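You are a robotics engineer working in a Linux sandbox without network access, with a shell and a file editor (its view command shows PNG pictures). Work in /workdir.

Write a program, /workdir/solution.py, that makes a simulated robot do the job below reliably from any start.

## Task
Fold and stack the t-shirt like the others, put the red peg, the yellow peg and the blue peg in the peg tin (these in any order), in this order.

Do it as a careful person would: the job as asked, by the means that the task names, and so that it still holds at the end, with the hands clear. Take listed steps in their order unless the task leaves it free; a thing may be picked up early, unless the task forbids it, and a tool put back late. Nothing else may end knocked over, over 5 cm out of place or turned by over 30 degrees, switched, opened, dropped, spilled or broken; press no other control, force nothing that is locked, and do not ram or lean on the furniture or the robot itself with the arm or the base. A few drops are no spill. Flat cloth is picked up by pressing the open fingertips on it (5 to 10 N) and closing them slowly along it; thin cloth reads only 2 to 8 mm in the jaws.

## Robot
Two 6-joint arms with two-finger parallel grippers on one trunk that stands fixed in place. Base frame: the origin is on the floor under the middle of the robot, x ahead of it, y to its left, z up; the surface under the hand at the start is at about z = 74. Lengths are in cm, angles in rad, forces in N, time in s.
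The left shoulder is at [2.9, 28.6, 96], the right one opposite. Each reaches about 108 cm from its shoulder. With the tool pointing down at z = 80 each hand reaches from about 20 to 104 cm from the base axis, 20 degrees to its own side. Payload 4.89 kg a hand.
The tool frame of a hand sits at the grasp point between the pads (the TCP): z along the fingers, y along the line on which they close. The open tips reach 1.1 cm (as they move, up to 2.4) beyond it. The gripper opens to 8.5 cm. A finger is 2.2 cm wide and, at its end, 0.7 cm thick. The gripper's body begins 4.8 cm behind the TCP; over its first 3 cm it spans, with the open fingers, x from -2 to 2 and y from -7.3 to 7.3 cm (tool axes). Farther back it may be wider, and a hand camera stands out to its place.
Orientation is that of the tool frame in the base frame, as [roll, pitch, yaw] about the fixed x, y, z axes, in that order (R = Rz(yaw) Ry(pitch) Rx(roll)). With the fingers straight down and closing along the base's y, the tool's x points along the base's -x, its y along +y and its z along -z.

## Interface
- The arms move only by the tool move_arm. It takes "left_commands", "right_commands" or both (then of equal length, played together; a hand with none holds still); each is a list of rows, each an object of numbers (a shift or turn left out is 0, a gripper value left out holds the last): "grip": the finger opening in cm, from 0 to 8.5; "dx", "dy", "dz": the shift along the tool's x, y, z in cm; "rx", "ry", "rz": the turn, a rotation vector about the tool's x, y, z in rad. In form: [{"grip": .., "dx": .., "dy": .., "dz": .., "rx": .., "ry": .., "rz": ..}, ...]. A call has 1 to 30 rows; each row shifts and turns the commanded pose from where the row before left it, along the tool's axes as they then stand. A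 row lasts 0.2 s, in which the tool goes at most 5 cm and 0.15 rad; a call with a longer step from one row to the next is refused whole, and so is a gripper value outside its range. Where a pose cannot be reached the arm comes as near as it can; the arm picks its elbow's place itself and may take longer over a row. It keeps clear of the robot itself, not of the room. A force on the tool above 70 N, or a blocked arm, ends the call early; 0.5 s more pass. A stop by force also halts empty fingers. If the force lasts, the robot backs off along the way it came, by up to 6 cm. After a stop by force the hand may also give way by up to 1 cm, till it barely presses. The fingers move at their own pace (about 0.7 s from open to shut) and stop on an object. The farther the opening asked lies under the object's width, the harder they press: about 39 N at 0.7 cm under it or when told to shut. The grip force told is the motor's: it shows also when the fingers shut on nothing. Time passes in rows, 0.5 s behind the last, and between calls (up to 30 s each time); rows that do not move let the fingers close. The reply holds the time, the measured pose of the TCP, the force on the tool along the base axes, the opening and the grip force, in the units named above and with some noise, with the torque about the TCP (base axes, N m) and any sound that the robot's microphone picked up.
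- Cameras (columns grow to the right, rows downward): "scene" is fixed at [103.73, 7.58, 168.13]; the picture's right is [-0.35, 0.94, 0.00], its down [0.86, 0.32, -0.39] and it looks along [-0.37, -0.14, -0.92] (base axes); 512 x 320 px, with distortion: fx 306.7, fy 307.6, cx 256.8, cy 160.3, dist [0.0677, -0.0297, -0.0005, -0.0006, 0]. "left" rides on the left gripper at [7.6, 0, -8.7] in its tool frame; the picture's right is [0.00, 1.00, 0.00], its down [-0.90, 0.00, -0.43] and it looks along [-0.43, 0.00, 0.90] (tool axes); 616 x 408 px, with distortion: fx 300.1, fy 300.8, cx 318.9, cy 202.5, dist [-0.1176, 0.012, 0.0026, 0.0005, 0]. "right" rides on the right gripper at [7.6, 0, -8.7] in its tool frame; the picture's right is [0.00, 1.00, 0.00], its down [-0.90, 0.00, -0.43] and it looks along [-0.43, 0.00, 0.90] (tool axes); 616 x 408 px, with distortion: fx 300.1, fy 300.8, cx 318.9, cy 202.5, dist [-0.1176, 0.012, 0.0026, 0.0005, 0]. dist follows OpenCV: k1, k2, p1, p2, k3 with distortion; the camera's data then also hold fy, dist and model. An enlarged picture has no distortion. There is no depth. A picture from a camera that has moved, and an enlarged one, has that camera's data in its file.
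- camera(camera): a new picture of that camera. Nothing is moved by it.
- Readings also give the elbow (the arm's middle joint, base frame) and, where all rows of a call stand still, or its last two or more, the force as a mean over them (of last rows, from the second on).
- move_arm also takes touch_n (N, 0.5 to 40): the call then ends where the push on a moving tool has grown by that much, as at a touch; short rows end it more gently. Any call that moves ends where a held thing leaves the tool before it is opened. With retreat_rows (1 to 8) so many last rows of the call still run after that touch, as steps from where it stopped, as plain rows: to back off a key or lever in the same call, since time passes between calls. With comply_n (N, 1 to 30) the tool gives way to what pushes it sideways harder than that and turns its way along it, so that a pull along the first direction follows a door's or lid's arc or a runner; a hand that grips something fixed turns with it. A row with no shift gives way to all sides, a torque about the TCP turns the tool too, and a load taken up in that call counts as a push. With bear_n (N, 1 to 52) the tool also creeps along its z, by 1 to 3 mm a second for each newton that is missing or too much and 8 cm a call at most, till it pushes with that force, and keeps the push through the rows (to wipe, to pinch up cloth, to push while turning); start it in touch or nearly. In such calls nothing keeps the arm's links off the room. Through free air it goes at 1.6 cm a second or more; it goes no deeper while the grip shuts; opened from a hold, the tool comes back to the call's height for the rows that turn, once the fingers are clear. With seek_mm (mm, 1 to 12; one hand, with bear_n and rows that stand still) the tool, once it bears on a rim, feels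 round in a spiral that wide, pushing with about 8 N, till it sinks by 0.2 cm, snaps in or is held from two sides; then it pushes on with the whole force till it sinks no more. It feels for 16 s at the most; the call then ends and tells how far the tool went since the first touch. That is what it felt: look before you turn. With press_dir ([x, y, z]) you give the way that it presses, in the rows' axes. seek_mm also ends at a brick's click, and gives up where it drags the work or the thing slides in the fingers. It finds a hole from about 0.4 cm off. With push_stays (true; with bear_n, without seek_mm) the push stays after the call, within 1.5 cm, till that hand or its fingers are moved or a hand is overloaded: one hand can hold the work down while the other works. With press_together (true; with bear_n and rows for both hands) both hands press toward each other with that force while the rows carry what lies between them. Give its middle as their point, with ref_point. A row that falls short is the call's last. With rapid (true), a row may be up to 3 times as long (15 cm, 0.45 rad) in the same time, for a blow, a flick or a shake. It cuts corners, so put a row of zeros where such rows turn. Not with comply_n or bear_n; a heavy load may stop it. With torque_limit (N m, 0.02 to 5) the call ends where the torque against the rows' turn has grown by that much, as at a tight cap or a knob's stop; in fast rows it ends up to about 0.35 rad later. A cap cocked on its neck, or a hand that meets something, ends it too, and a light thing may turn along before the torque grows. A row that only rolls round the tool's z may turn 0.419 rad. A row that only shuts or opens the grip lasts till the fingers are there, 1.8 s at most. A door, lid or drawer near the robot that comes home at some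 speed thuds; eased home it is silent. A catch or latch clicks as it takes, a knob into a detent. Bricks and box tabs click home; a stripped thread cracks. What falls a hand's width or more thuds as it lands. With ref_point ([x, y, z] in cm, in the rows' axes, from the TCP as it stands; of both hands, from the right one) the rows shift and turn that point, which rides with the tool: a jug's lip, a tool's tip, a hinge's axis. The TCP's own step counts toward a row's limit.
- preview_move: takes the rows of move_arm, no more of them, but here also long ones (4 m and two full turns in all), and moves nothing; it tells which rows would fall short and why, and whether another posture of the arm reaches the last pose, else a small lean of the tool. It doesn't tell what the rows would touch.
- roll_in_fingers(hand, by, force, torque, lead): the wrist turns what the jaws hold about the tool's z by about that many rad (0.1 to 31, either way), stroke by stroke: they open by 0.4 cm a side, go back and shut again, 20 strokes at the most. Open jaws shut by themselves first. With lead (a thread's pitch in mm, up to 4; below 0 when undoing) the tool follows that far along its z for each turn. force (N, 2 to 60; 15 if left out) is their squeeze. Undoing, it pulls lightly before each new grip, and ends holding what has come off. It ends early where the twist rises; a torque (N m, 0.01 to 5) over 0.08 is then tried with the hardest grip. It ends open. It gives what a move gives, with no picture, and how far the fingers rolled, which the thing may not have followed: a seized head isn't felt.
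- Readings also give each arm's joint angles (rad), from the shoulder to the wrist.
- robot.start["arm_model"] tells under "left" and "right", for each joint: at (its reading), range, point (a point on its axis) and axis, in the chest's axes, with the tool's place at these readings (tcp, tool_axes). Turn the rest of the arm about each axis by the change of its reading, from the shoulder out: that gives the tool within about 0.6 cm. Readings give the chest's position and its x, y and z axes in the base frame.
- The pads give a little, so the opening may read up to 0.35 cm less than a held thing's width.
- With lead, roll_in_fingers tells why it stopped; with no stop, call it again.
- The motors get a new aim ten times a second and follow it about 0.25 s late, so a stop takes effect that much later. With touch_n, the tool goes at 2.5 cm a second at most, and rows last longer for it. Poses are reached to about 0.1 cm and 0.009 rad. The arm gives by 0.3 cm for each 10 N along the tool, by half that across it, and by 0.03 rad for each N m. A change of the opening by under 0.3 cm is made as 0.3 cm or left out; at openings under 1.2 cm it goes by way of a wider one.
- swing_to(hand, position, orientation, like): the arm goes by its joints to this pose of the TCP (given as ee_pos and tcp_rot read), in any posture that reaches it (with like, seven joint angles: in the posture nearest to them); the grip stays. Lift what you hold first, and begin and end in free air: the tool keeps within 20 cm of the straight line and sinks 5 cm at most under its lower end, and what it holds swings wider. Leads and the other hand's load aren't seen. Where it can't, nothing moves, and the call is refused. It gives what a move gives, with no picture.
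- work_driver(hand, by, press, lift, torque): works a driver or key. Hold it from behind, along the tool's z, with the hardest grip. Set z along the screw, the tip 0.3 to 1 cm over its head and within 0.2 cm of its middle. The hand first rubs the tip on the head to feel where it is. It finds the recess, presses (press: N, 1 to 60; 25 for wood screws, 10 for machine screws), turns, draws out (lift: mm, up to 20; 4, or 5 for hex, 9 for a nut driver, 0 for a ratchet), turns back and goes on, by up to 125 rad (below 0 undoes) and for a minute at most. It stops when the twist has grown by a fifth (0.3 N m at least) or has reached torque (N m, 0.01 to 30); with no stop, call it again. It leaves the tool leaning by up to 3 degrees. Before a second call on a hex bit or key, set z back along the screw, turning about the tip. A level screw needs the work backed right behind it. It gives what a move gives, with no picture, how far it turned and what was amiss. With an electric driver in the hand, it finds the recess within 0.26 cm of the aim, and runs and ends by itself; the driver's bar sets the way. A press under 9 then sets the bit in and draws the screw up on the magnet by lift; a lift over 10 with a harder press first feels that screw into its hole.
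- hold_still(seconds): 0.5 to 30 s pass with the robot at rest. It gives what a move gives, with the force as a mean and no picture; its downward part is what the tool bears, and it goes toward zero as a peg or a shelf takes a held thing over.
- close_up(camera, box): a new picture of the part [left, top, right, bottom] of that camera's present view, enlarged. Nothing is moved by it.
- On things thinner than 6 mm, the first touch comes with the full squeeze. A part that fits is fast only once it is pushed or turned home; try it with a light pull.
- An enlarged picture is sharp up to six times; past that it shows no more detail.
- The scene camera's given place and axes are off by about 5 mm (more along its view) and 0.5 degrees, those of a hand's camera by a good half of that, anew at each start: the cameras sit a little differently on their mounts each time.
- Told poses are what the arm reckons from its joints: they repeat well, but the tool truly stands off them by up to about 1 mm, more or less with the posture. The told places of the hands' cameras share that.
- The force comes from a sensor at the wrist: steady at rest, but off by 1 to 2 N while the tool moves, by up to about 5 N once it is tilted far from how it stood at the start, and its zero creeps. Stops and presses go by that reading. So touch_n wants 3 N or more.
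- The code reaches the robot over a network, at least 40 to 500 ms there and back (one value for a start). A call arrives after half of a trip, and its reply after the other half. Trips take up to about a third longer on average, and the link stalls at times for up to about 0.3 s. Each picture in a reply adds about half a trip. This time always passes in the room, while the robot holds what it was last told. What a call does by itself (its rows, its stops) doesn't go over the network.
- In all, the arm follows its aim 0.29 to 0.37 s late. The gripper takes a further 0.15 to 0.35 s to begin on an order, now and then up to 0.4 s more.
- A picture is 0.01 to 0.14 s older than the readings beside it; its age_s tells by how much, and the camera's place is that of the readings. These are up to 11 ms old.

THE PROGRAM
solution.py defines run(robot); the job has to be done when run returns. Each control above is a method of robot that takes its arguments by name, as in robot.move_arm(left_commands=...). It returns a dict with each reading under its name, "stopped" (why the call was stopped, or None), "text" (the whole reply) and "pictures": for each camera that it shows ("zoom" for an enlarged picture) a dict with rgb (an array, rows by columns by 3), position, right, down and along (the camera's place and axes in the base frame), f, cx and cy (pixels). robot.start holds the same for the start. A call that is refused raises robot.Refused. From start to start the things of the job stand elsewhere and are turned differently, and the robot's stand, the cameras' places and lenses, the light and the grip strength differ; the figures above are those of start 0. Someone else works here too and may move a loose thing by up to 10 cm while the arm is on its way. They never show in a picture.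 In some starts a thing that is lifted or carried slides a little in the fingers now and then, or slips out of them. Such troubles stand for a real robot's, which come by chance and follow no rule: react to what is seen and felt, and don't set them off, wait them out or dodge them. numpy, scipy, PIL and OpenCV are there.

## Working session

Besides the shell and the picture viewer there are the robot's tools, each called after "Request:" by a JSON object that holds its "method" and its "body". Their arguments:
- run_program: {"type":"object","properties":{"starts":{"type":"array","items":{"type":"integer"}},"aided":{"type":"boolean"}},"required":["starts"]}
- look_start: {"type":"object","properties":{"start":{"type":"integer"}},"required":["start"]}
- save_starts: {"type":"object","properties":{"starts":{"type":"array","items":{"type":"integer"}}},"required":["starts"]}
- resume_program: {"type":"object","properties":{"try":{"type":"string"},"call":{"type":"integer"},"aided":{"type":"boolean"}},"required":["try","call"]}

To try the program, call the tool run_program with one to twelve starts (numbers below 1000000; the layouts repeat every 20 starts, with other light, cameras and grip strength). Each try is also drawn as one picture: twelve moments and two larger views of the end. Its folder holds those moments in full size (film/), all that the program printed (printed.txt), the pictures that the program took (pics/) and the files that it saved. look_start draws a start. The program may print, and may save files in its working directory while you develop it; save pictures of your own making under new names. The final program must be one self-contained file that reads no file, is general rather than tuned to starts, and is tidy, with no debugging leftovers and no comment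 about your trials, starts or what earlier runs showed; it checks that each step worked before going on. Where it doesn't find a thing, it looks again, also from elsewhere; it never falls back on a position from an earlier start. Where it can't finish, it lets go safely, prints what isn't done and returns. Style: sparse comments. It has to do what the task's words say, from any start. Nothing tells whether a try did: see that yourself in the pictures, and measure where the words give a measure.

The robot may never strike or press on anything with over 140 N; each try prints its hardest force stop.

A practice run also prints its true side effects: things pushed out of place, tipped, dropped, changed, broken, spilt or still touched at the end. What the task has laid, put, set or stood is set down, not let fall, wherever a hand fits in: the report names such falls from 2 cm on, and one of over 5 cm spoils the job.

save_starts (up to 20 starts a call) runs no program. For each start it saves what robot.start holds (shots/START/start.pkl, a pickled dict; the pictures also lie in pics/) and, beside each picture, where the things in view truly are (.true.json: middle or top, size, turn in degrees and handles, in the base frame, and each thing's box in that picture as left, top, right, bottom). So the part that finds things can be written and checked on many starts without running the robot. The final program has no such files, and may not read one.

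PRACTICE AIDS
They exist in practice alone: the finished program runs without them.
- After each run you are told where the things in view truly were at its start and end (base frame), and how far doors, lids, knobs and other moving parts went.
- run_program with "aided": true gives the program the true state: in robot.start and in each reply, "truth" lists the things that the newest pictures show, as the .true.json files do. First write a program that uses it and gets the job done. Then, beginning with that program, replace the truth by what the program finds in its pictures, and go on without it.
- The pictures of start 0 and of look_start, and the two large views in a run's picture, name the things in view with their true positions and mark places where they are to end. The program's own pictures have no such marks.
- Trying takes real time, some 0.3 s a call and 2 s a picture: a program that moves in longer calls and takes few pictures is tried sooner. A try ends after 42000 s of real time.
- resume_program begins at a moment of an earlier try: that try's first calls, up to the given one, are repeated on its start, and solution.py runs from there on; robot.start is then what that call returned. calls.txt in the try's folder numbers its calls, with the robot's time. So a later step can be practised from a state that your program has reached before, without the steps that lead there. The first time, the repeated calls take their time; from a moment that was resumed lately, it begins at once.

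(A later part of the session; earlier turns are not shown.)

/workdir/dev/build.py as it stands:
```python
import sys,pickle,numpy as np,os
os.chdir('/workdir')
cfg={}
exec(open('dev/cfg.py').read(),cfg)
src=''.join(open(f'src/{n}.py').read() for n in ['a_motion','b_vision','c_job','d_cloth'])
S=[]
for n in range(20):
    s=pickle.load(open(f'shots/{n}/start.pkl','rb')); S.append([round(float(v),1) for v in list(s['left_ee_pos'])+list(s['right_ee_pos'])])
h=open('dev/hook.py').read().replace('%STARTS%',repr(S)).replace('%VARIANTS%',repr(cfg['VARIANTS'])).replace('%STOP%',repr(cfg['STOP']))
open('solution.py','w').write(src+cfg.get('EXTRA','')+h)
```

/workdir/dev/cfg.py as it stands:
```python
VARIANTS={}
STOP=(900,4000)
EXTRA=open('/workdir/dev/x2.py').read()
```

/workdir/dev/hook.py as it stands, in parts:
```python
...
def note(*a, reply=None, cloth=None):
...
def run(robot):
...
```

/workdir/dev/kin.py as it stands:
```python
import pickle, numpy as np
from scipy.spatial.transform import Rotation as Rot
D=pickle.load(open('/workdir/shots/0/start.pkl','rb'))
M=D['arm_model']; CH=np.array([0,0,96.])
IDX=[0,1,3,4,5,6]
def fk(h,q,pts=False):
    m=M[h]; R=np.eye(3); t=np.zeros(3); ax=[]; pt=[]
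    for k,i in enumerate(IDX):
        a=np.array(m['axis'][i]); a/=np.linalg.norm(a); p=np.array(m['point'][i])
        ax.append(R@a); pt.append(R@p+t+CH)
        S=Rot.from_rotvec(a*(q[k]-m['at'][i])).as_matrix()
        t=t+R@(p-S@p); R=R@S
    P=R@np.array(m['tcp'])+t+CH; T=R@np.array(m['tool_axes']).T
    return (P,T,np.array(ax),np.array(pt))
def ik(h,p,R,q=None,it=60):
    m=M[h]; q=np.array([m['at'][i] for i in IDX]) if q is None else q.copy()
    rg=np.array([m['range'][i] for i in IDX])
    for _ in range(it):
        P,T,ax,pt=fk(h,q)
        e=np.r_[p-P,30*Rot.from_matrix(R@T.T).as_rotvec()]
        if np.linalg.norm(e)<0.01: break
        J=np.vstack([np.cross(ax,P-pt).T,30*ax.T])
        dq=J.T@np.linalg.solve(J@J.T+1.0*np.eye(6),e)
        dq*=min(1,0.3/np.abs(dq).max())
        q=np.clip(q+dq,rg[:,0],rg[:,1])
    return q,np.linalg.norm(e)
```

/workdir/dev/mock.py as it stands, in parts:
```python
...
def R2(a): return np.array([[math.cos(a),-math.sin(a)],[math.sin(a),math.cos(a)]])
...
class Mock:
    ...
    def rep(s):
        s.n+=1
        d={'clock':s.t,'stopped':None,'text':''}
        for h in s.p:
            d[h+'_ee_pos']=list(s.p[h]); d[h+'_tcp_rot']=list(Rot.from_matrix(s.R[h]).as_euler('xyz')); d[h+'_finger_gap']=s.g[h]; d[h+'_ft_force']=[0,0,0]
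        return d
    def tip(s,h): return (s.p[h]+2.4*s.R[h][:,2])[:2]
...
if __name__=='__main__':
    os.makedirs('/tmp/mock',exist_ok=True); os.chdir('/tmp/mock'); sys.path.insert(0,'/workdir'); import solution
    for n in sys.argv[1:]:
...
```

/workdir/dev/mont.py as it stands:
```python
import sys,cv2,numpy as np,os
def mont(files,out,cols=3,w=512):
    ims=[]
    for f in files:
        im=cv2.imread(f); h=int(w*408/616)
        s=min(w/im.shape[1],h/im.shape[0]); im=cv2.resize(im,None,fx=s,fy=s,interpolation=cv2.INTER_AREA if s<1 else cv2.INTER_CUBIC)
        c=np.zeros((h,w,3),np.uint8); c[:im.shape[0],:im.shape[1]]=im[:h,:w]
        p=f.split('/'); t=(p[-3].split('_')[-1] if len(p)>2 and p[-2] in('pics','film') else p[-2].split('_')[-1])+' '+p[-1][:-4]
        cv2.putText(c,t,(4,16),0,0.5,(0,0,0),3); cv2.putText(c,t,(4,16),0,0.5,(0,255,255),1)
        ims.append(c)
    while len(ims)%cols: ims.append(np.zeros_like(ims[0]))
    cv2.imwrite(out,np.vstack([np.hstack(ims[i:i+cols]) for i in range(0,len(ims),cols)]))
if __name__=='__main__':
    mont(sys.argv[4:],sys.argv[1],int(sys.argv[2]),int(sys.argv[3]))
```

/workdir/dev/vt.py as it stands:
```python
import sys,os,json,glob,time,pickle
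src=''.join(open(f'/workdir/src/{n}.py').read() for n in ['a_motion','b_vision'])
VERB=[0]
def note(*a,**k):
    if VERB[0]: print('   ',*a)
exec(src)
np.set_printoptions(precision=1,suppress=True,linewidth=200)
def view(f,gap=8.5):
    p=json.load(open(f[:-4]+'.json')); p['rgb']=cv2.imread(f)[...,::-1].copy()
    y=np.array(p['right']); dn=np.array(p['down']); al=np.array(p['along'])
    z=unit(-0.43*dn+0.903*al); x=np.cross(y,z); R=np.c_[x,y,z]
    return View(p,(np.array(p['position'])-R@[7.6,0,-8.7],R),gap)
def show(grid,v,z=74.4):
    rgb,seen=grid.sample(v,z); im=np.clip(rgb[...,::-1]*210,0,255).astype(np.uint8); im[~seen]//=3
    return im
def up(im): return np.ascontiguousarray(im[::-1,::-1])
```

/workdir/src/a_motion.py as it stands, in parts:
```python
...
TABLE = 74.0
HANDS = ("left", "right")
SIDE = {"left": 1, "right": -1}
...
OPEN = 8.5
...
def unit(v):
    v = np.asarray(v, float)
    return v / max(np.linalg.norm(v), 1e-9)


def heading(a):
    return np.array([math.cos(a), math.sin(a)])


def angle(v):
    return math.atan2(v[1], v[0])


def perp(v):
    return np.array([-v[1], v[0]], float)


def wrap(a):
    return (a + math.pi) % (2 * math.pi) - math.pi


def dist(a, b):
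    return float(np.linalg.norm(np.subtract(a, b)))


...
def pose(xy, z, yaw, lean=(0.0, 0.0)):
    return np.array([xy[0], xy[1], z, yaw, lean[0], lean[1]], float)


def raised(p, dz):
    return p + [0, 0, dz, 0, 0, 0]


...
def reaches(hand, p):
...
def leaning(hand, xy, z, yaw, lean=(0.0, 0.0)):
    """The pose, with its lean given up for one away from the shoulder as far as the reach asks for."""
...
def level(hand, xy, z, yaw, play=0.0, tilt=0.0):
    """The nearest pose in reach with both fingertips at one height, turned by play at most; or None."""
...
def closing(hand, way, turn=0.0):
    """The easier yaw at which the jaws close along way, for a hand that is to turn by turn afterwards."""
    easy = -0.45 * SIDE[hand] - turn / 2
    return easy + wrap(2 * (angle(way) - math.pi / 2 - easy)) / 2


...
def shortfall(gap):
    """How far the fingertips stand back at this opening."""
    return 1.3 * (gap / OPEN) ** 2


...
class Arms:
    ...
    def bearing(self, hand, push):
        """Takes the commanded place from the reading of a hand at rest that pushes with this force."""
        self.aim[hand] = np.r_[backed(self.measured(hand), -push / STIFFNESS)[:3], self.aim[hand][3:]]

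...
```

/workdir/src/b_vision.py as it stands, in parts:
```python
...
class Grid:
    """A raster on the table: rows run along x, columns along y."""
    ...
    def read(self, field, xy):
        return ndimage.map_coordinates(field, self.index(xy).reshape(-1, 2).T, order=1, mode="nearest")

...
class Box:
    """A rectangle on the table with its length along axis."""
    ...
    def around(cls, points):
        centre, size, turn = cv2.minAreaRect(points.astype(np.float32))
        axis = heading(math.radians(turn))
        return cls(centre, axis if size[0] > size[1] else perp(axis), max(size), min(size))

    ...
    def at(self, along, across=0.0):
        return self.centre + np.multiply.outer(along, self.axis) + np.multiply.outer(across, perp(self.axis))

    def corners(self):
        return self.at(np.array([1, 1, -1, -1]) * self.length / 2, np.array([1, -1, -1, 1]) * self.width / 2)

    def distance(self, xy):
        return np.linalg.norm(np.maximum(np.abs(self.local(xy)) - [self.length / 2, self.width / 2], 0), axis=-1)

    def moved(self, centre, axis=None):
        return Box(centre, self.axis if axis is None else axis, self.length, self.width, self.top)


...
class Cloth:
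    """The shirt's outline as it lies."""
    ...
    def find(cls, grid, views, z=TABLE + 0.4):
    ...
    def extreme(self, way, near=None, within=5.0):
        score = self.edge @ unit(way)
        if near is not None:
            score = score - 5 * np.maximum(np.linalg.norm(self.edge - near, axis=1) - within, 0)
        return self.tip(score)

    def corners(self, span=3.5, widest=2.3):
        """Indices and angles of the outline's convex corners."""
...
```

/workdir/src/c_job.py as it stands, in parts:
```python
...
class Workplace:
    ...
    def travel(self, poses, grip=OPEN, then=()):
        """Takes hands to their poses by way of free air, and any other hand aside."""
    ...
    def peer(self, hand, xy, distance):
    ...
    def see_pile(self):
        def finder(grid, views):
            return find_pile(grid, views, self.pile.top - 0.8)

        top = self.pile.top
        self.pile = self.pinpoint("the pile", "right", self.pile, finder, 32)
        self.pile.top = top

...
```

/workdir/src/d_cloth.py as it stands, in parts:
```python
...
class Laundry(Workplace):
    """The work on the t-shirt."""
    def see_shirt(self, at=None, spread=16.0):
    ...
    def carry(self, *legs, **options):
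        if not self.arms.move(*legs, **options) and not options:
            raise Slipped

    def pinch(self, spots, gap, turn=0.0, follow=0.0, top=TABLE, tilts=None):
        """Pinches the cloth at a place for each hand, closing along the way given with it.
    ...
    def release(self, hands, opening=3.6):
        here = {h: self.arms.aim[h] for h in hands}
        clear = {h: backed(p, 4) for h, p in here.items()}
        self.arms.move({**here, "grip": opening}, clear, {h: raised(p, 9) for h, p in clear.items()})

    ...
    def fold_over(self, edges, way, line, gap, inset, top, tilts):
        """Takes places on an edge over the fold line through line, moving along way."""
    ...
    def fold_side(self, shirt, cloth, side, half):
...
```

```bash
cd /workdir
cat > dev/x2.py <<'E'

def stack_path(pile, length, span, yaws, drag=3.0, lean=0.8):
    end = 1.6 - length / 2
    rows = ((length + drag - 1.5, length + 2, 0.0), (length + drag - 2.5, length - 2, 0.0),
            (drag + 3, 5.5, 0.7 * lean), (0, 2.3, lean))
    return [{h: leaning(h, pile.at(end + along, SIDE[h] * span / 2), pile.top + height, yaws[h], tilt * pile.axis) for h in HANDS}
            for along, height, tilt in rows]


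def plan_dock(self, keep):
    pile, best = self.pile, (np.inf, None)
    yaws = {h: angle(pile.axis) - SIDE[h] * math.pi / 2 for h in HANDS}
    for back, across in itertools.product(np.arange(0, 40, 2.0), repeat=2):
        dock = Box(pile.at(-back, across), pile.axis, 24, 20, pile.top)
        cost = back + across + 8 * (back > 0) * (across > 0)
        rim = np.linspace(dock.corners(), np.roll(dock.corners(), 1, 0), 5).reshape(-1, 2)
        if cost < best[0] and self.table.distance(rim).max() == 0 and keep.distance(rim).min() > 3:
            if all(reaches(h, p) and np.linalg.norm(p[4:]) < 0.6 for h, p in stack_path(dock, 22, 15, yaws)[0].items()):
                best = cost, pile.moved(dock.centre)
    return best[1]


def draw_pile(self, goal):
    for _ in range(3):
        self.see_pile()
        pile = self.pile
        if dist(pile.centre, goal.centre) < 2.5:
            return
        a = level("right", pile.centre, pile.top + 0.5 - shortfall(8), closing("right", perp(pile.axis)), 0.6)
        b = a + np.r_[goal.centre - pile.centre + 0.8 * unit(goal.centre - pile.centre), 0, 0, 0, 0]
        self.travel({"right": raised(a, 6)}, 8.0, [{"right": a, "step": 3}])
        self.arms.move({"right": a, "rows": 4}, {"right": b, "step": 1.6}, bear_n=9)
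        self.arms.bearing("right", 9)
        self.arms.move({"right": raised(self.arms.aim["right"], 8)})
        self.pile = pile.moved(goal.centre)


def push_pile(self, way, half, by):
    a = level("right", self.pile.centre - (half + 4.5) * way, TABLE + 0.7 - shortfall(OPEN), closing("right", perp(way)))
    a = pose(a[:2] + 0.5 * way, a[2] + 0.5, a[3], 0.4 * way)
    shift = np.r_[way, 0, 0, 0, 0]
    self.travel({"right": raised(a, 12)}, OPEN, [{"right": a, "step": 3}])
    self.arms.move({"right": a + 4.2 * shift, "step": 1}, {"right": a + (3.4 + by) * shift, "step": 1.6},
                   {"right": a + (3.4 + by) * shift})
    self.arms.move({"right": a + (1 + by) * shift}, {"right": raised(a + (1 + by) * shift, 12)})
    self.pile = self.pile.moved(self.pile.centre + by * way)


def see_stack(self):
    view = self.peer("right", self.pile.centre, 34)
    cloth = Cloth.find(Grid(self.pile.centre, 28, 0.2), [view], self.pile.top + 1)
    local = self.pile.local(cloth.points)
    note("stacked", local.min(0), local.max(0), Box.around(cloth.points), cloth=cloth)
    note("peek", cloth.centre, 20)
    return cloth


def stack2(self, bundle, gap=4.5, bite=2.8):
    pile = self.pile
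    turn = wrap(angle(pile.axis) - angle(-bundle.axis))
    span = bundle.width - 3.6
    self.pinch({h: (bundle.at(bite - gap / 2 - bundle.length / 2, -SIDE[h] * span / 2), bundle.axis) for h in HANDS}, gap, turn, 1.0)
    base = dict(self.arms.aim)
    path = stack_path(pile, bundle.length, span + 0.5, {h: base[h][3] + turn for h in HANDS})
    self.carry({**{h: raised(p, 4) for h, p in base.items()}, "step": 2.5},
               {**{h: pose(p[:2] + 0.6 * bundle.length * bundle.axis, path[0][h][2], p[3]) for h, p in base.items()}, "step": 4},
               {**path[0], "step": 3.5}, {**path[0], "rows": 3})
    note("peek")
    self.carry(*({**p, "step": 3} for p in path[1:]))
    note("peek")
    self.release(HANDS, 2.6)


def experiment(robot):
    job = Laundry(robot)
    job.near, job.middle, job.far = 40.0, 2.24, 83.0
    job.table = Box((80, -6), (1, 0), 80, 120)
    job.pile = home = Box((77.4, -38.2), heading(math.radians(35)), 21.5, 17.8, 78.1)
    shirt = Box((81.3, 1.9), (-1, 0), 0, 0)
    cloth = job.see_shirt()
    job.fold_side(shirt, cloth, -1, 9.3)
    cloth = job.see_shirt()
    strip = Box.around(cloth.points)
    strip.axis *= np.sign(strip.axis @ shirt.axis)
    hem = strip.moved(strip.at(-strip.length / 2))
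    edges = {}
    for h in HANDS:
        spot = hem.at(0, -SIDE[h] * (strip.width / 2 - 1.8))
        edges[h] = spot + hem.axis * ((cloth.extreme(-hem.axis, spot, 1.5)[0] - spot) @ hem.axis)
    job.fold_over(edges, hem.axis, hem.at(strip.length - 22.6), 3.0, 0.4, 2.2, {h: 0.1 for h in HANDS})
    cloth = job.see_shirt()
    bundle = Box.around(cloth.points)
    bundle.axis *= np.sign(bundle.axis @ shirt.axis)
    dock = plan_dock(job, bundle)
    note("bundle", bundle, "dock", dock)
    draw_pile(job, dock)
    stack2(job, bundle)
    see_stack(job)
    for way, half in ((-perp(home.axis), 9.45), (home.axis, 11.45)):
        by = (home.centre - job.pile.centre) @ way
        if by > 1.5:
            push_pile(job, way, half, by)
    see_stack(job)
E
sed -i 's/x1.py/x2.py/' dev/cfg.py; python3 dev/build.py
cat > dev/rmock.py <<'E'
import sys,os; sys.path.insert(0,'/workdir/dev')
from mock import *
os.makedirs('/tmp/mock',exist_ok=True); os.chdir('/tmp/mock'); sys.path.insert(0,'/workdir'); import solution
open('log.txt','w'); m=Mock(8); m.stage=8; m.o=np.array([81.3,2.0]); m.cloth=np.c_[SH[:,0],np.minimum(SH[:,1],9)]@R2(math.pi).T+m.o; m.cz=74.4
m.pile=np.array([77.4,-38.2])
for k in m.obj: m.obj[k][0]=m.obj[k][0]+[0,25]
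m.hold_still=lambda seconds:m.rep(); m.close_up=lambda camera,box:(m.rep() and {})
mv=m.move_arm
def move(**k):
    a=m.tip('right'); r=mv(**k)
    if k.get('bear_n')==9: m.pile=m.pile+m.tip('right')-a
    return r
m.move_arm=move
solution.run(m); print(''.join(l for l in open('log.txt') if not l.startswith('  #')))
E
python3 dev/rmock.py; tail -22 /tmp/mock/log.txt | cut -c1-170
```

```text
wall 03:37:02
clock 0
cloth 1027 0.00 [61.1  6.1] map01
pinch {right:[52.3 23.4 74.7|-0.00|0.15 -0.00] left:[79.5 15.4 74.6|0.00|0.00 0.00]}
cloth 723 0.00 [61.8  2. ] map02
pinch {left:[79.6 9.2 74.6|-1.57|0.00 -0.10] right:[79.6 -5.2 74.6|1.57|0.00 0.10]}
cloth 367 0.00 [52.  2.] map03
bundle Box(51.2,2.0 180deg 21.5x18.0 top 74.0) dock Box(75.1,-34.9 35deg 21.5x17.8 top 78.1)
pinpoint the pile Box(77.6,-38.2 -0deg 21.6x17.6 top 77.3)
pinpoint the pile Box(74.6,-34.3 -0deg 21.8x17.6 top 77.3)
pinch {left:[61.5 9.2 74.3|-1.57|0.00 -0.00] right:[61.5 -5.2 74.3|1.57|0.00 0.00]}
stacked [-11.  -9.] [10.8  9.2] Box(74.5,-34.2 180deg 21.8x18.2 top 74.0) map04
stacked [-13.6  -5. ] [ 8.  13.2] Box(74.5,-34.1 180deg 21.6x18.2 top 74.0) map05
wall 03:37:03

pinpoint the pile Box(74.6,-34.3 -0deg 21.8x17.6 top 77.3)
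pinch {left:[61.5 9.2 74.3|-1.57|0.00 -0.00] right:[61.5 -5.2 74.3|1.57|0.00 0.00]}
  #29 t=40.7 r=0 move 7 {left:[61.5 9.2 74.3|-1.57|0.00 -0.00] right:[61.5 -5.2 74.3|1.57|0.00 0.00]} l(e=0.0 g=4.50 F=[0 0 0]) r(e=0.0 g=4.50 F=[0 0 0])
  #30 t=43.0 r=0 move 7 {left:[59.2 9.2 74.3|-1.57|0.00 -0.00] right:[59.2 -5.2 74.3|1.57|0.00 0.00]} l(e=0.0 g=0.24 F=[0 0 0]) r(e=0.0 g=0.24 F=[0 0 0])
  #31 t=43.0 r=0 peek
  #32 t=49.7 r=0 move 29 {left:[88.5 -26.9 101.6|-1.57|0.73 -0.61] right:[88.5 -41.8 101.6|1.57|0.00 0.00]} l(e=0.2 g=0.24 F=[0 0 0]) r(e=0.2 g=0.24 F=[0 0 0])
  #33 t=49.7 r=0 peek
  #34 t=53.2 r=0 move 13 {left:[65.5 -26.9 80.4|-1.57|0.80 -0.00] right:[65.5 -41.8 80.4|1.57|0.80 -0.00]} l(e=0.2 g=0.24 F=[0 0 0]) r(e=0.2 g=0.24 F=[0 0 0])
  #35 t=53.2 r=0 peek
  #36 t=54.9 r=0 move 4 {left:[62.6 -26.9 92.2|-1.57|0.80 -0.00] right:[62.6 -41.8 92.2|1.57|0.80 -0.00]} l(e=0.2 g=2.60 F=[0 0 0]) r(e=0.2 g=2.60 F=[0 0 0])
  #37 t=57.6 r=0 move 9 {left:[48.0 45.0 112.0|0.00|0.00 0.00] right:[74.6 -34.3 108.0|0.11|0.00 0.00]} l(e=0.2 g=8.50 F=[0 0 0]) r(e=0.2 g=8.50 F=[0 0 0])
  #38 t=57.6 r=0 look right
stacked [-11.  -9.] [10.8  9.2] Box(74.5,-34.2 180deg 21.8x18.2 top 74.0) map04
  #39 t=57.6 r=0 peek [ 74.5 -34.2] 20
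  #40 t=60.6 r=0 move 9 {left:[48.0 45.0 112.0|0.00|0.00 0.00] right:[66.9 -23.3 73.9|-0.96|0.23 -0.33]} l(e=0.2 g=8.50 F=[0 0 0]) r(e=0.0 g=8.50 F=[0 0 0])
  #41 t=63.3 r=0 move 9 {right:[71.6 -30.0 73.9|-0.96|0.23 -0.33]} r(e=0.0 g=8.50 F=[0 0 0])
  #42 t=65.0 r=0 move 4 {right:[70.2 -28.0 85.9|-0.96|0.23 -0.33]} r(e=0.0 g=8.50 F=[0 0 0])
  #43 t=66.9 r=0 move 5 {left:[48.0 45.0 112.0|0.00|0.00 0.00] right:[77.3 -38.2 108.0|0.05|0.00 0.00]} l(e=0.2 g=8.50 F=[0 0 0]) r(e=0.0 g=8.50 F=[0 0 0])
  #44 t=66.9 r=0 look right
stacked [-13.6  -5. ] [ 8.  13.2] Box(74.5,-34.1 180deg 21.6x18.2 top 74.0) map05
  #45 t=66.9 r=0 peek [ 74.6 -34.2] 20
wall 03:37:03
```

```bash
cd /workdir; sed -i 's/np.linalg.norm(p\[4:\]) < 0.6/np.linalg.norm(p[4:]) < 0.3/' dev/x2.py; python3 dev/build.py; python3 dev/rmock.py | grep -v pinch
```

```text
call 39 stage 11 right err 0.0 dq 0.20 [ 56.3 -35.1  94.1] [-0.2  0.1  2.5  3.4  1.4 -1.7]
wall 03:37:13
clock 0
cloth 1027 0.00 [61.1  6.1] map01
cloth 723 0.00 [61.8  2. ] map02
cloth 367 0.00 [52.  2.] map03
bundle Box(51.2,2.0 180deg 21.5x18.0 top 74.0) dock Box(70.5,-28.4 35deg 21.5x17.8 top 78.1)
pinpoint the pile Box(77.6,-38.2 -0deg 21.6x17.6 top 77.3)
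pinpoint the pile Box(70.0,-27.7 -0deg 21.8x17.8 top 77.3)
stacked [-11.   -9.2] [10.8  9. ] Box(69.9,-27.8 180deg 21.8x18.2 top 74.0) map04
stacked [-14.4   1.4] [ 3.4 19.8] Box(71.9,-27.6 90deg 18.4x17.8 top 74.0) map05
wall 03:37:14
```

Request:
{"method": "resume_program", "body": {"try": "008_start8", "call": 111, "aided": true}}

```text
start 8: the program ran to its end; ended at 291 s after 49 calls; force stops 0; side effects: none; picture: runs/012_start8/film.png
truly, at the start (base frame, cm): green t-shirt middle [82.3, -10.5, 77.0], its own corners (two of the hem, then the upper outer ends) [[78.9, -9.1, 74.1], [80.2, -3.4, 74.2], [78.1, -7.0, 76.3], [85.7, -10.7, 74.1]], the middle of its top edge [86.1, -4.3, 74.3], 21% lying open; red peg middle [69.8, 29.8, 74.8], turned 1.0 degrees; tin top [92.7, 31.8, 74.4], turned -70.0 degrees; yellow peg middle [63.0, 17.6, 74.8], turned 104.0 degrees; blue peg middle [75.6, 20.2, 74.8], turned -18.0 degrees
truly, at the end (base frame, cm): green t-shirt middle [76.0, -37.6, 79.2], its own corners (two of the hem, then the upper outer ends) [[75.6, -26.0, 74.2], [85.7, -39.7, 78.6], [82.4, -34.9, 79.0], [79.9, -34.4, 79.0]], the middle of its top edge [86.8, -31.2, 78.3], 33% lying open; red peg middle [69.0, 35.0, 74.8], turned -1.0 degrees; tin top [92.7, 31.8, 74.4], turned -70.0 degrees; yellow peg middle [54.7, 35.0, 74.8], turned -179.0 degrees; blue peg middle [78.9, 43.1, 74.8], turned -1.0 degrees; folded blue t-shirt middle [77.3, -37.9, 77.1], turned -56.0 degrees; folded yellow t-shirt middle [78.2, -37.9, 75.0], turned -58.0 degrees
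```

```bash
cd /workdir; d=$(ls -d runs/012*); cat $d/log.txt | sed 's/left:\[48.0 45.0 112.0|0.00|0.00 0.00\]//' | cut -c1-230; ls $d/pics | grep png | tr '\n' ' '
```

```text
wall 03:38:56
clock 215.60
  #1 t=218.3 r=78 move 7 {left:[56.0 18.2 125.0|0.00|0.00 0.00] right:[56.0 -13.8 125.0|0.00|0.00 0.00]} l(e=0.2 g=8.48 F=[1 0 0]) r(e=0.1 g=8.53 F=[ 0  0 -1])
  #2 t=218.3 r=2 look left truth [[81.0, 17.8, 74.2], [83.0, -2.7, 75.9], [48.6, 0.9, 75.8], [50.0, 26.4, 74.6]] neck [41.4, 2.5, 74.2] open 0.72 top 76.9
  #3 t=218.3 r=2 look right
cloth 1064 0.00 [61.4  6.1] map01
pinch {right:[51.2 23.9 74.7|-0.00|0.15 -0.00] left:[79.5 15.8 74.6|0.00|0.00 0.00]}
  #4 t=221.4 r=15 move 8 {left:[79.5 15.8 74.6|0.00|0.00 0.00] right:[51.2 23.9 74.7|-0.00|0.15 -0.00]} l(e=0.1 g=2.59 F=[0 1 0]) r(e=0.1 g=2.57 F=[1 0 1])
  #5 t=223.6 r=70 move 7 {left:[79.5 14.5 74.6|0.00|0.00 0.00] right:[51.2 22.6 74.7|-0.00|0.15 -0.00]} l(e=0.2 g=0.24 F=[0 2 6]) r(e=0.4 g=0.16 F=[0 1 6])
  #6 t=223.6 r=23 peek truth [[81.2, 15.5, 74.1], [83.0, -2.7, 75.9], [48.6, 0.9, 75.8], [49.9, 24.0, 74.1]] neck [41.5, 2.6, 74.2] open 0.71 top 76.9
  #7 t=227.7 r=122 move 14 {left:[79.7 8.0 75.0|0.00|0.00 0.50] right:[51.3 -0.2 75.2|-0.00|0.15 0.50]} l(e=0.1 g=0.24 F=[0 1 2]) r(e=0.1 g=0.16 F=[0 1 2])
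  #8 t=227.7 r=8 peek truth [[81.9, 9.6, 74.2], [82.9, -3.4, 75.9], [48.8, 0.3, 74.8], [49.6, 0.9, 75.3]] neck [41.5, 2.5, 74.2] open 0.51 top 78.8 blue [77.6, -38.1, 77.1] 34.0/0
  #9 t=230.2 r=77 move 4 {left:[79.7 6.1 87.5|0.00|0.00 0.50] right:[50.7 -2.1 87.6|-0.00|0.15 0.50]} l(e=0.2 g=2.43 F=[ 0  0 -2]) r(e=0.1 g=2.35 F=[-1  0  0])
  #10 t=232.8 r=15 move 5 {left:[56.0 18.2 125.0|0.00|0.00 0.00] right:[56.0 -13.8 125.0|0.00|0.00 0.00]} l(e=0.2 g=8.53 F=[1 0 0]) r(e=0.1 g=8.53 F=[0 0 0])
  #11 t=232.8 r=2 look left truth [[81.8, 10.0, 74.2], [82.8, -4.3, 75.9], [48.6, -0.1, 75.5], [50.0, 1.1, 76.4]] neck [41.6, 2.1, 74.3] open 0.51 top 78.6
  #12 t=232.8 r=2 look right
cloth 730 0.00 [61.9  0.9] map02
pinch {left:[80.1 8.1 74.6|-1.61|-0.00 -0.10] right:[81.0 -7.2 74.6|1.53|0.00 0.10]}
  #13 t=236.4 r=46 move 7 {left:[80.1 8.1 74.6|-1.61|-0.00 -0.10] right:[81.0 -7.2 74.6|1.53|0.00 0.10]} l(e=0.2 g=3.00 F=[1 0 1]) r(e=0.1 g=3.05 F=[0 0 0])
  #14 t=239.3 r=87 move 7 {left:[78.6 8.1 74.6|-1.61|-0.00 -0.10] right:[79.5 -7.1 74.6|1.53|0.00 0.10]} l(e=0.3 g=0.41 F=[-1  1  8]) r(e=0.3 g=0.43 F=[ 1 -1  9])
  #15 t=239.3 r=8 peek truth [[79.8, 10.0, 74.1], [80.4, -5.3, 77.0], [48.6, -0.1, 75.5], [50.0, 1.0, 76.4]] neck [41.5, 2.1, 74.3] open 0.49 top 78.6 blue [77.6, -38.1, 77.1] 34.0/0 yellow [78.7, -38.4, 75.0] 31.0/0
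  #16 t=244.2 r=135 move 19 {left:[48.6 9.0 76.3|-1.61|0.50 -0.12] right:[46.4 -5.7 76.3|1.53|0.50 0.08]} l(e=0.2 g=0.41 F=[0 0 1]) r(e=0.3 g=0.41 F=[ 0 -1  1])
  #17 t=244.2 r=8 peek truth [[49.8, 11.1, 76.3], [45.3, -3.6, 78.1], [47.8, 0.0, 75.3], [49.3, 0.8, 76.1]] neck [41.0, 2.2, 74.2] open 0.28 top 80.9
  #18 t=246.4 r=52 move 4 {left:[46.7 9.5 88.8|-1.61|0.50 -0.12] right:[44.5 -6.0 88.8|1.53|0.50 0.08]} l(e=0.3 g=2.40 F=[1 0 1]) r(e=0.3 g=2.40 F=[0 0 0])
  #19 t=248.6 r=10 move 6 {left:[56.0 18.2 125.0|0.00|0.00 0.00] right:[56.0 -13.8 125.0|-0.00|0.00 0.00]} l(e=0.3 g=8.53 F=[0 0 0]) r(e=0.3 g=8.53 F=[0 0 0])
  #20 t=248.6 r=2 look left truth [[49.1, 12.1, 76.1], [42.9, -3.6, 76.6], [47.9, 0.0, 75.4], [49.4, 0.9, 76.3]] neck [41.0, 2.2, 74.2] open 0.29 top 80.7
  #21 t=248.6 r=2 look right
cloth 399 0.00 [52.1  1.2] map03
bundle Box(51.6,1.4 175deg 22.8x19.0 top 74.0) dock Box(70.5,-28.4 35deg 21.5x17.8 top 78.1)
  #22 t=251.3 r=5 move 5 { right:[77.4 -38.2 106.0|0.05|0.00 0.00]} l(e=0.1 g=8.53 F=[0 0 0]) r(e=0.1 g=8.53 F=[0 0 0])
  #23 t=251.3 r=2 look right
pinpoint the pile Box(77.5,-38.2 36deg 21.7x17.8 top 77.3)
  #24 t=253.4 r=5 move 5 { right:[77.5 -38.2 77.4|0.62|0.00 0.00]} l(e=0.1 g=8.05 F=[0 0 0]) r(e=0.1 g=8.05 F=[0 0 0])
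  #25 t=256.8 r=17 move 13 {right:[70.1 -27.7 77.4|0.62|0.00 0.00]} r(e=1.1 g=8.15 F=[ 2 -4  8])
  #26 t=257.9 r=5 move 2 {right:[70.2 -27.9 84.1|0.62|0.00 0.00]} r(e=0.5 g=7.99 F=[ 1  0 -1]) STOP stopped in row 2 (right hand): the held thing left the tool; the commanded pose is now the
  #27 t=259.5 r=5 move 4 { right:[70.5 -28.4 106.0|0.21|0.00 0.00]} l(e=0.1 g=8.53 F=[0 0 0]) r(e=0.1 g=8.53 F=[0 0 0])
  #28 t=259.5 r=1 look right blue [70.6, -28.2, 77.1] 34.0/0 yellow [71.8, -28.7, 75.0] 31.0/0
pinpoint the pile Box(70.3,-28.3 34deg 21.5x17.8 top 77.3)
pinch {left:[63.1 8.1 74.3|-1.66|-0.00 -0.00] right:[61.7 -7.2 74.3|1.48|0.00 0.00]}
  #29 t=261.9 r=16 move 7 {left:[63.1 8.1 74.3|-1.66|-0.00 -0.00] right:[61.7 -7.2 74.3|1.48|0.00 0.00]} l(e=0.2 g=4.56 F=[1 1 7]) r(e=0.2 g=4.56 F=[-1  0  8])
  #30 t=264.7 r=98 move 7 {left:[60.9 8.4 74.3|-1.66|-0.00 -0.00] right:[59.5 -7.0 74.3|1.48|0.00 0.00]} l(e=0.4 g=0.43 F=[ 3 -1 10]) r(e=0.4 g=0.57 F=[ 2  0 10])
  #31 t=264.7 r=10 peek truth [[49.1, 12.7, 75.9], [42.9, -3.6, 76.5], [47.9, 0.0, 75.4], [49.4, 0.9, 76.3]] neck [41.0, 2.2, 74.2] open 0.27 top 80.1
  #32 t=271.1 r=186 move 27 {left:[77.9 -13.5 102.9|-0.98|0.20 -0.15] right:[86.8 -26.7 102.9|2.16|0.00 0.00]} l(e=0.3 g=0.41 F=[ 1 -1  0]) r(e=0.4 g=0.51 F=[-1  1  0])
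  #33 t=271.1 r=6 peek truth [[73.2, -10.6, 85.5], [85.1, -26.3, 84.8], [82.9, -20.6, 87.0], [81.7, -20.1, 88.5]] neck [85.0, -17.8, 81.2] open 0.11 top 104.3
  #34 t=275.0 r=124 move 14 {left:[57.7 -27.1 80.4|-0.98|0.66 0.45] right:[66.6 -40.4 80.4|2.16|0.66 0.45]} l(e=0.3 g=0.35 F=[ 2 -1 -1]) r(e=0.3 g=0.49 F=[-1  1  0])
  #35 t=275.0 r=9 peek truth [[68.7, -16.3, 74.7], [78.9, -30.0, 78.7], [75.6, -25.2, 79.1], [73.1, -24.8, 79.1]] neck [79.9, -21.5, 78.2] open 0.34 top 81.4
  #36 t=277.4 r=54 move 4 {left:[55.3 -28.8 92.2|-0.98|0.66 0.45] right:[64.2 -42.0 92.2|2.16|0.66 0.45]} l(e=0.3 g=2.65 F=[ 1  0 -1]) r(e=0.3 g=2.57 F=[ 0  0 -1])
  #37 t=280.2 r=8 move 9 { right:[70.3 -28.3 108.0|0.21|0.00 0.00]} l(e=0.3 g=8.53 F=[0 1 0]) r(e=0.3 g=8.53 F=[0 0 0])
  #38 t=280.2 r=2 look right truth [[68.7, -16.3, 74.7], [79.0, -30.0, 78.6], [75.7, -25.2, 79.0], [73.1, -24.7, 79.0]] neck [80.0, -21.5, 78.3] open 0.34 top 81.4
stacked [-11.5 -10.3] [12. 12.] Box(69.9,-27.4 32deg 23.3x22.2 top 74.0) map04
  #39 t=280.2 r=2 peek [ 70.  -27.5] 20
  #40 t=283.4 r=13 move 9 { right:[62.6 -17.2 73.9|-0.96|0.23 -0.33]} l(e=0.3 g=8.53 F=[1 0 0]) r(e=0.1 g=8.53 F=[ 0 -1  0])
  #41 t=287.0 r=94 move 14 {right:[71.5 -30.0 73.9|-0.96|0.23 -0.33]} r(e=0.1 g=8.53 F=[0 0 0])
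  #42 t=288.6 r=21 move 4 {right:[70.2 -28.1 85.9|-0.96|0.23 -0.33]} r(e=0.1 g=8.53 F=[ 0 -1  0])
  #43 t=290.5 r=5 move 5 { right:[77.3 -38.3 108.0|0.05|0.00 0.00]} l(e=0.3 g=8.53 F=[1 0 0]) r(e=0.1 g=8.53 F=[0 0 0])
  #44 t=290.5 r=2 look right truth [[75.6, -26.0, 74.2], [85.7, -39.7, 78.6], [82.4, -34.9, 79.0], [79.9, -34.4, 79.0]] neck [86.8, -31.2, 78.3] open 0.33 top 81.4 blue [77.3, -37.9, 77.1] 34.0/0 yellow [78.2, -37.9, 75.0] 32.0/0
stacked [-11.5  -9.8] [12.1 11.9] Box(76.8,-37.2 32deg 23.4x21.6 top 74.0) map05
  #45 t=290.5 r=1 peek [ 76.8 -37.3] 20
wall 04:02:57
140_left.png 141_right.png 143_left.png 144_right.png 148_scene.png 149_zoom.png 151_zoom.png 154_left.png 155_right.png 159_zoom.png 161_zoom.png 164_left.png 165_right.png 168_right.png 173_right.png 177_zoom.png 179_zoom.png 181_zoom.png 185_right.png 186_zoom.png 191_right.png 192_zoom.png 
```

```bash
cd /workdir; d=runs/012_start8; python3 dev/mont.py v/a.png 3 520 $d/pics/{149,151,159,161,177,179,181,186,192}_zoom.png
```

```text
(no output)
```

View /workdir/v/a.png

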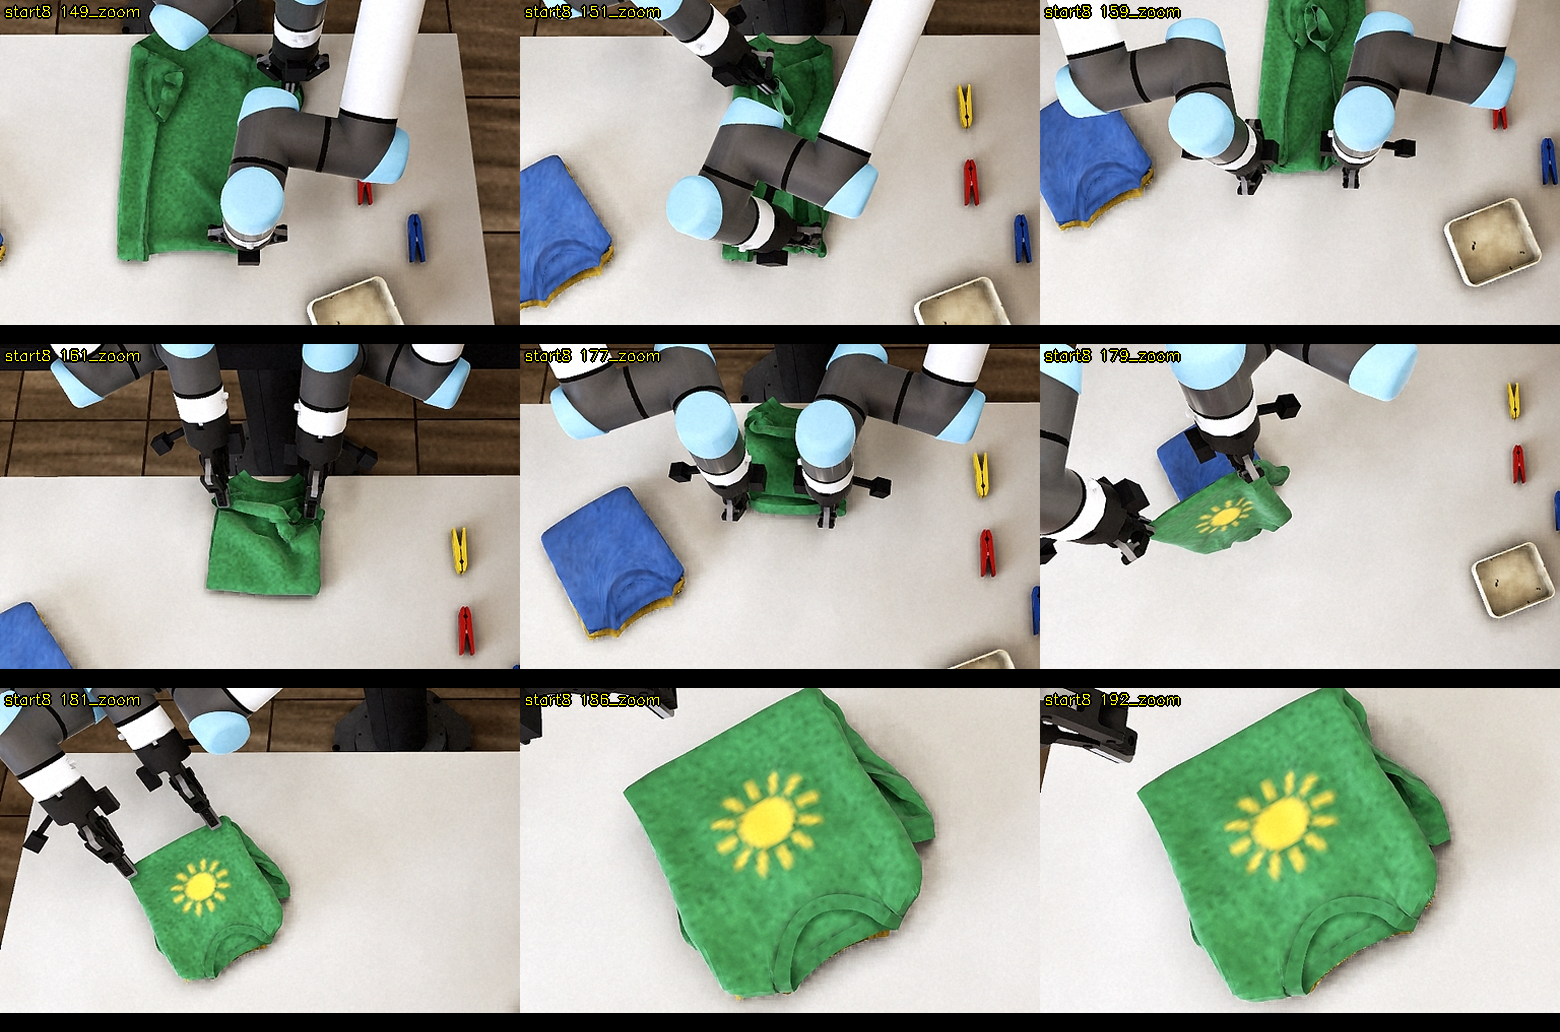

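```bash
cd /workdir
python3 - <<'E'
exec(open('/workdir/dev/vt.py').read())
rows=[]
for d,ids in (('008_start8',(111,122,132,141)),('012_start8',(144,155,165)),('008_start2',None),('008_start9',None)):
    fs=sorted(glob.glob(f'runs/{d}/pics/*_right.png'))
    if ids: fs=[f'runs/{d}/pics/{i:03d}_right.png' for i in ids]
    else: fs=fs[-6:-2]
    ims=[]
    for f in fs:
        g=Grid((61,2),np.array([25,22]),0.125); im=show(g,view(f)).astype(float)
        gr=np.clip((im[...,1]-40)*1.9,0,255).astype(np.uint8); ims.append(up(gr))
    while len(ims)<4: ims.append(np.zeros_like(ims[0]))
    rows.append(np.hstack(ims))
cv2.imwrite('v/a.png',np.vstack([rows[0],rows[2],rows[3]]))
E
```

```text
(no output)
```

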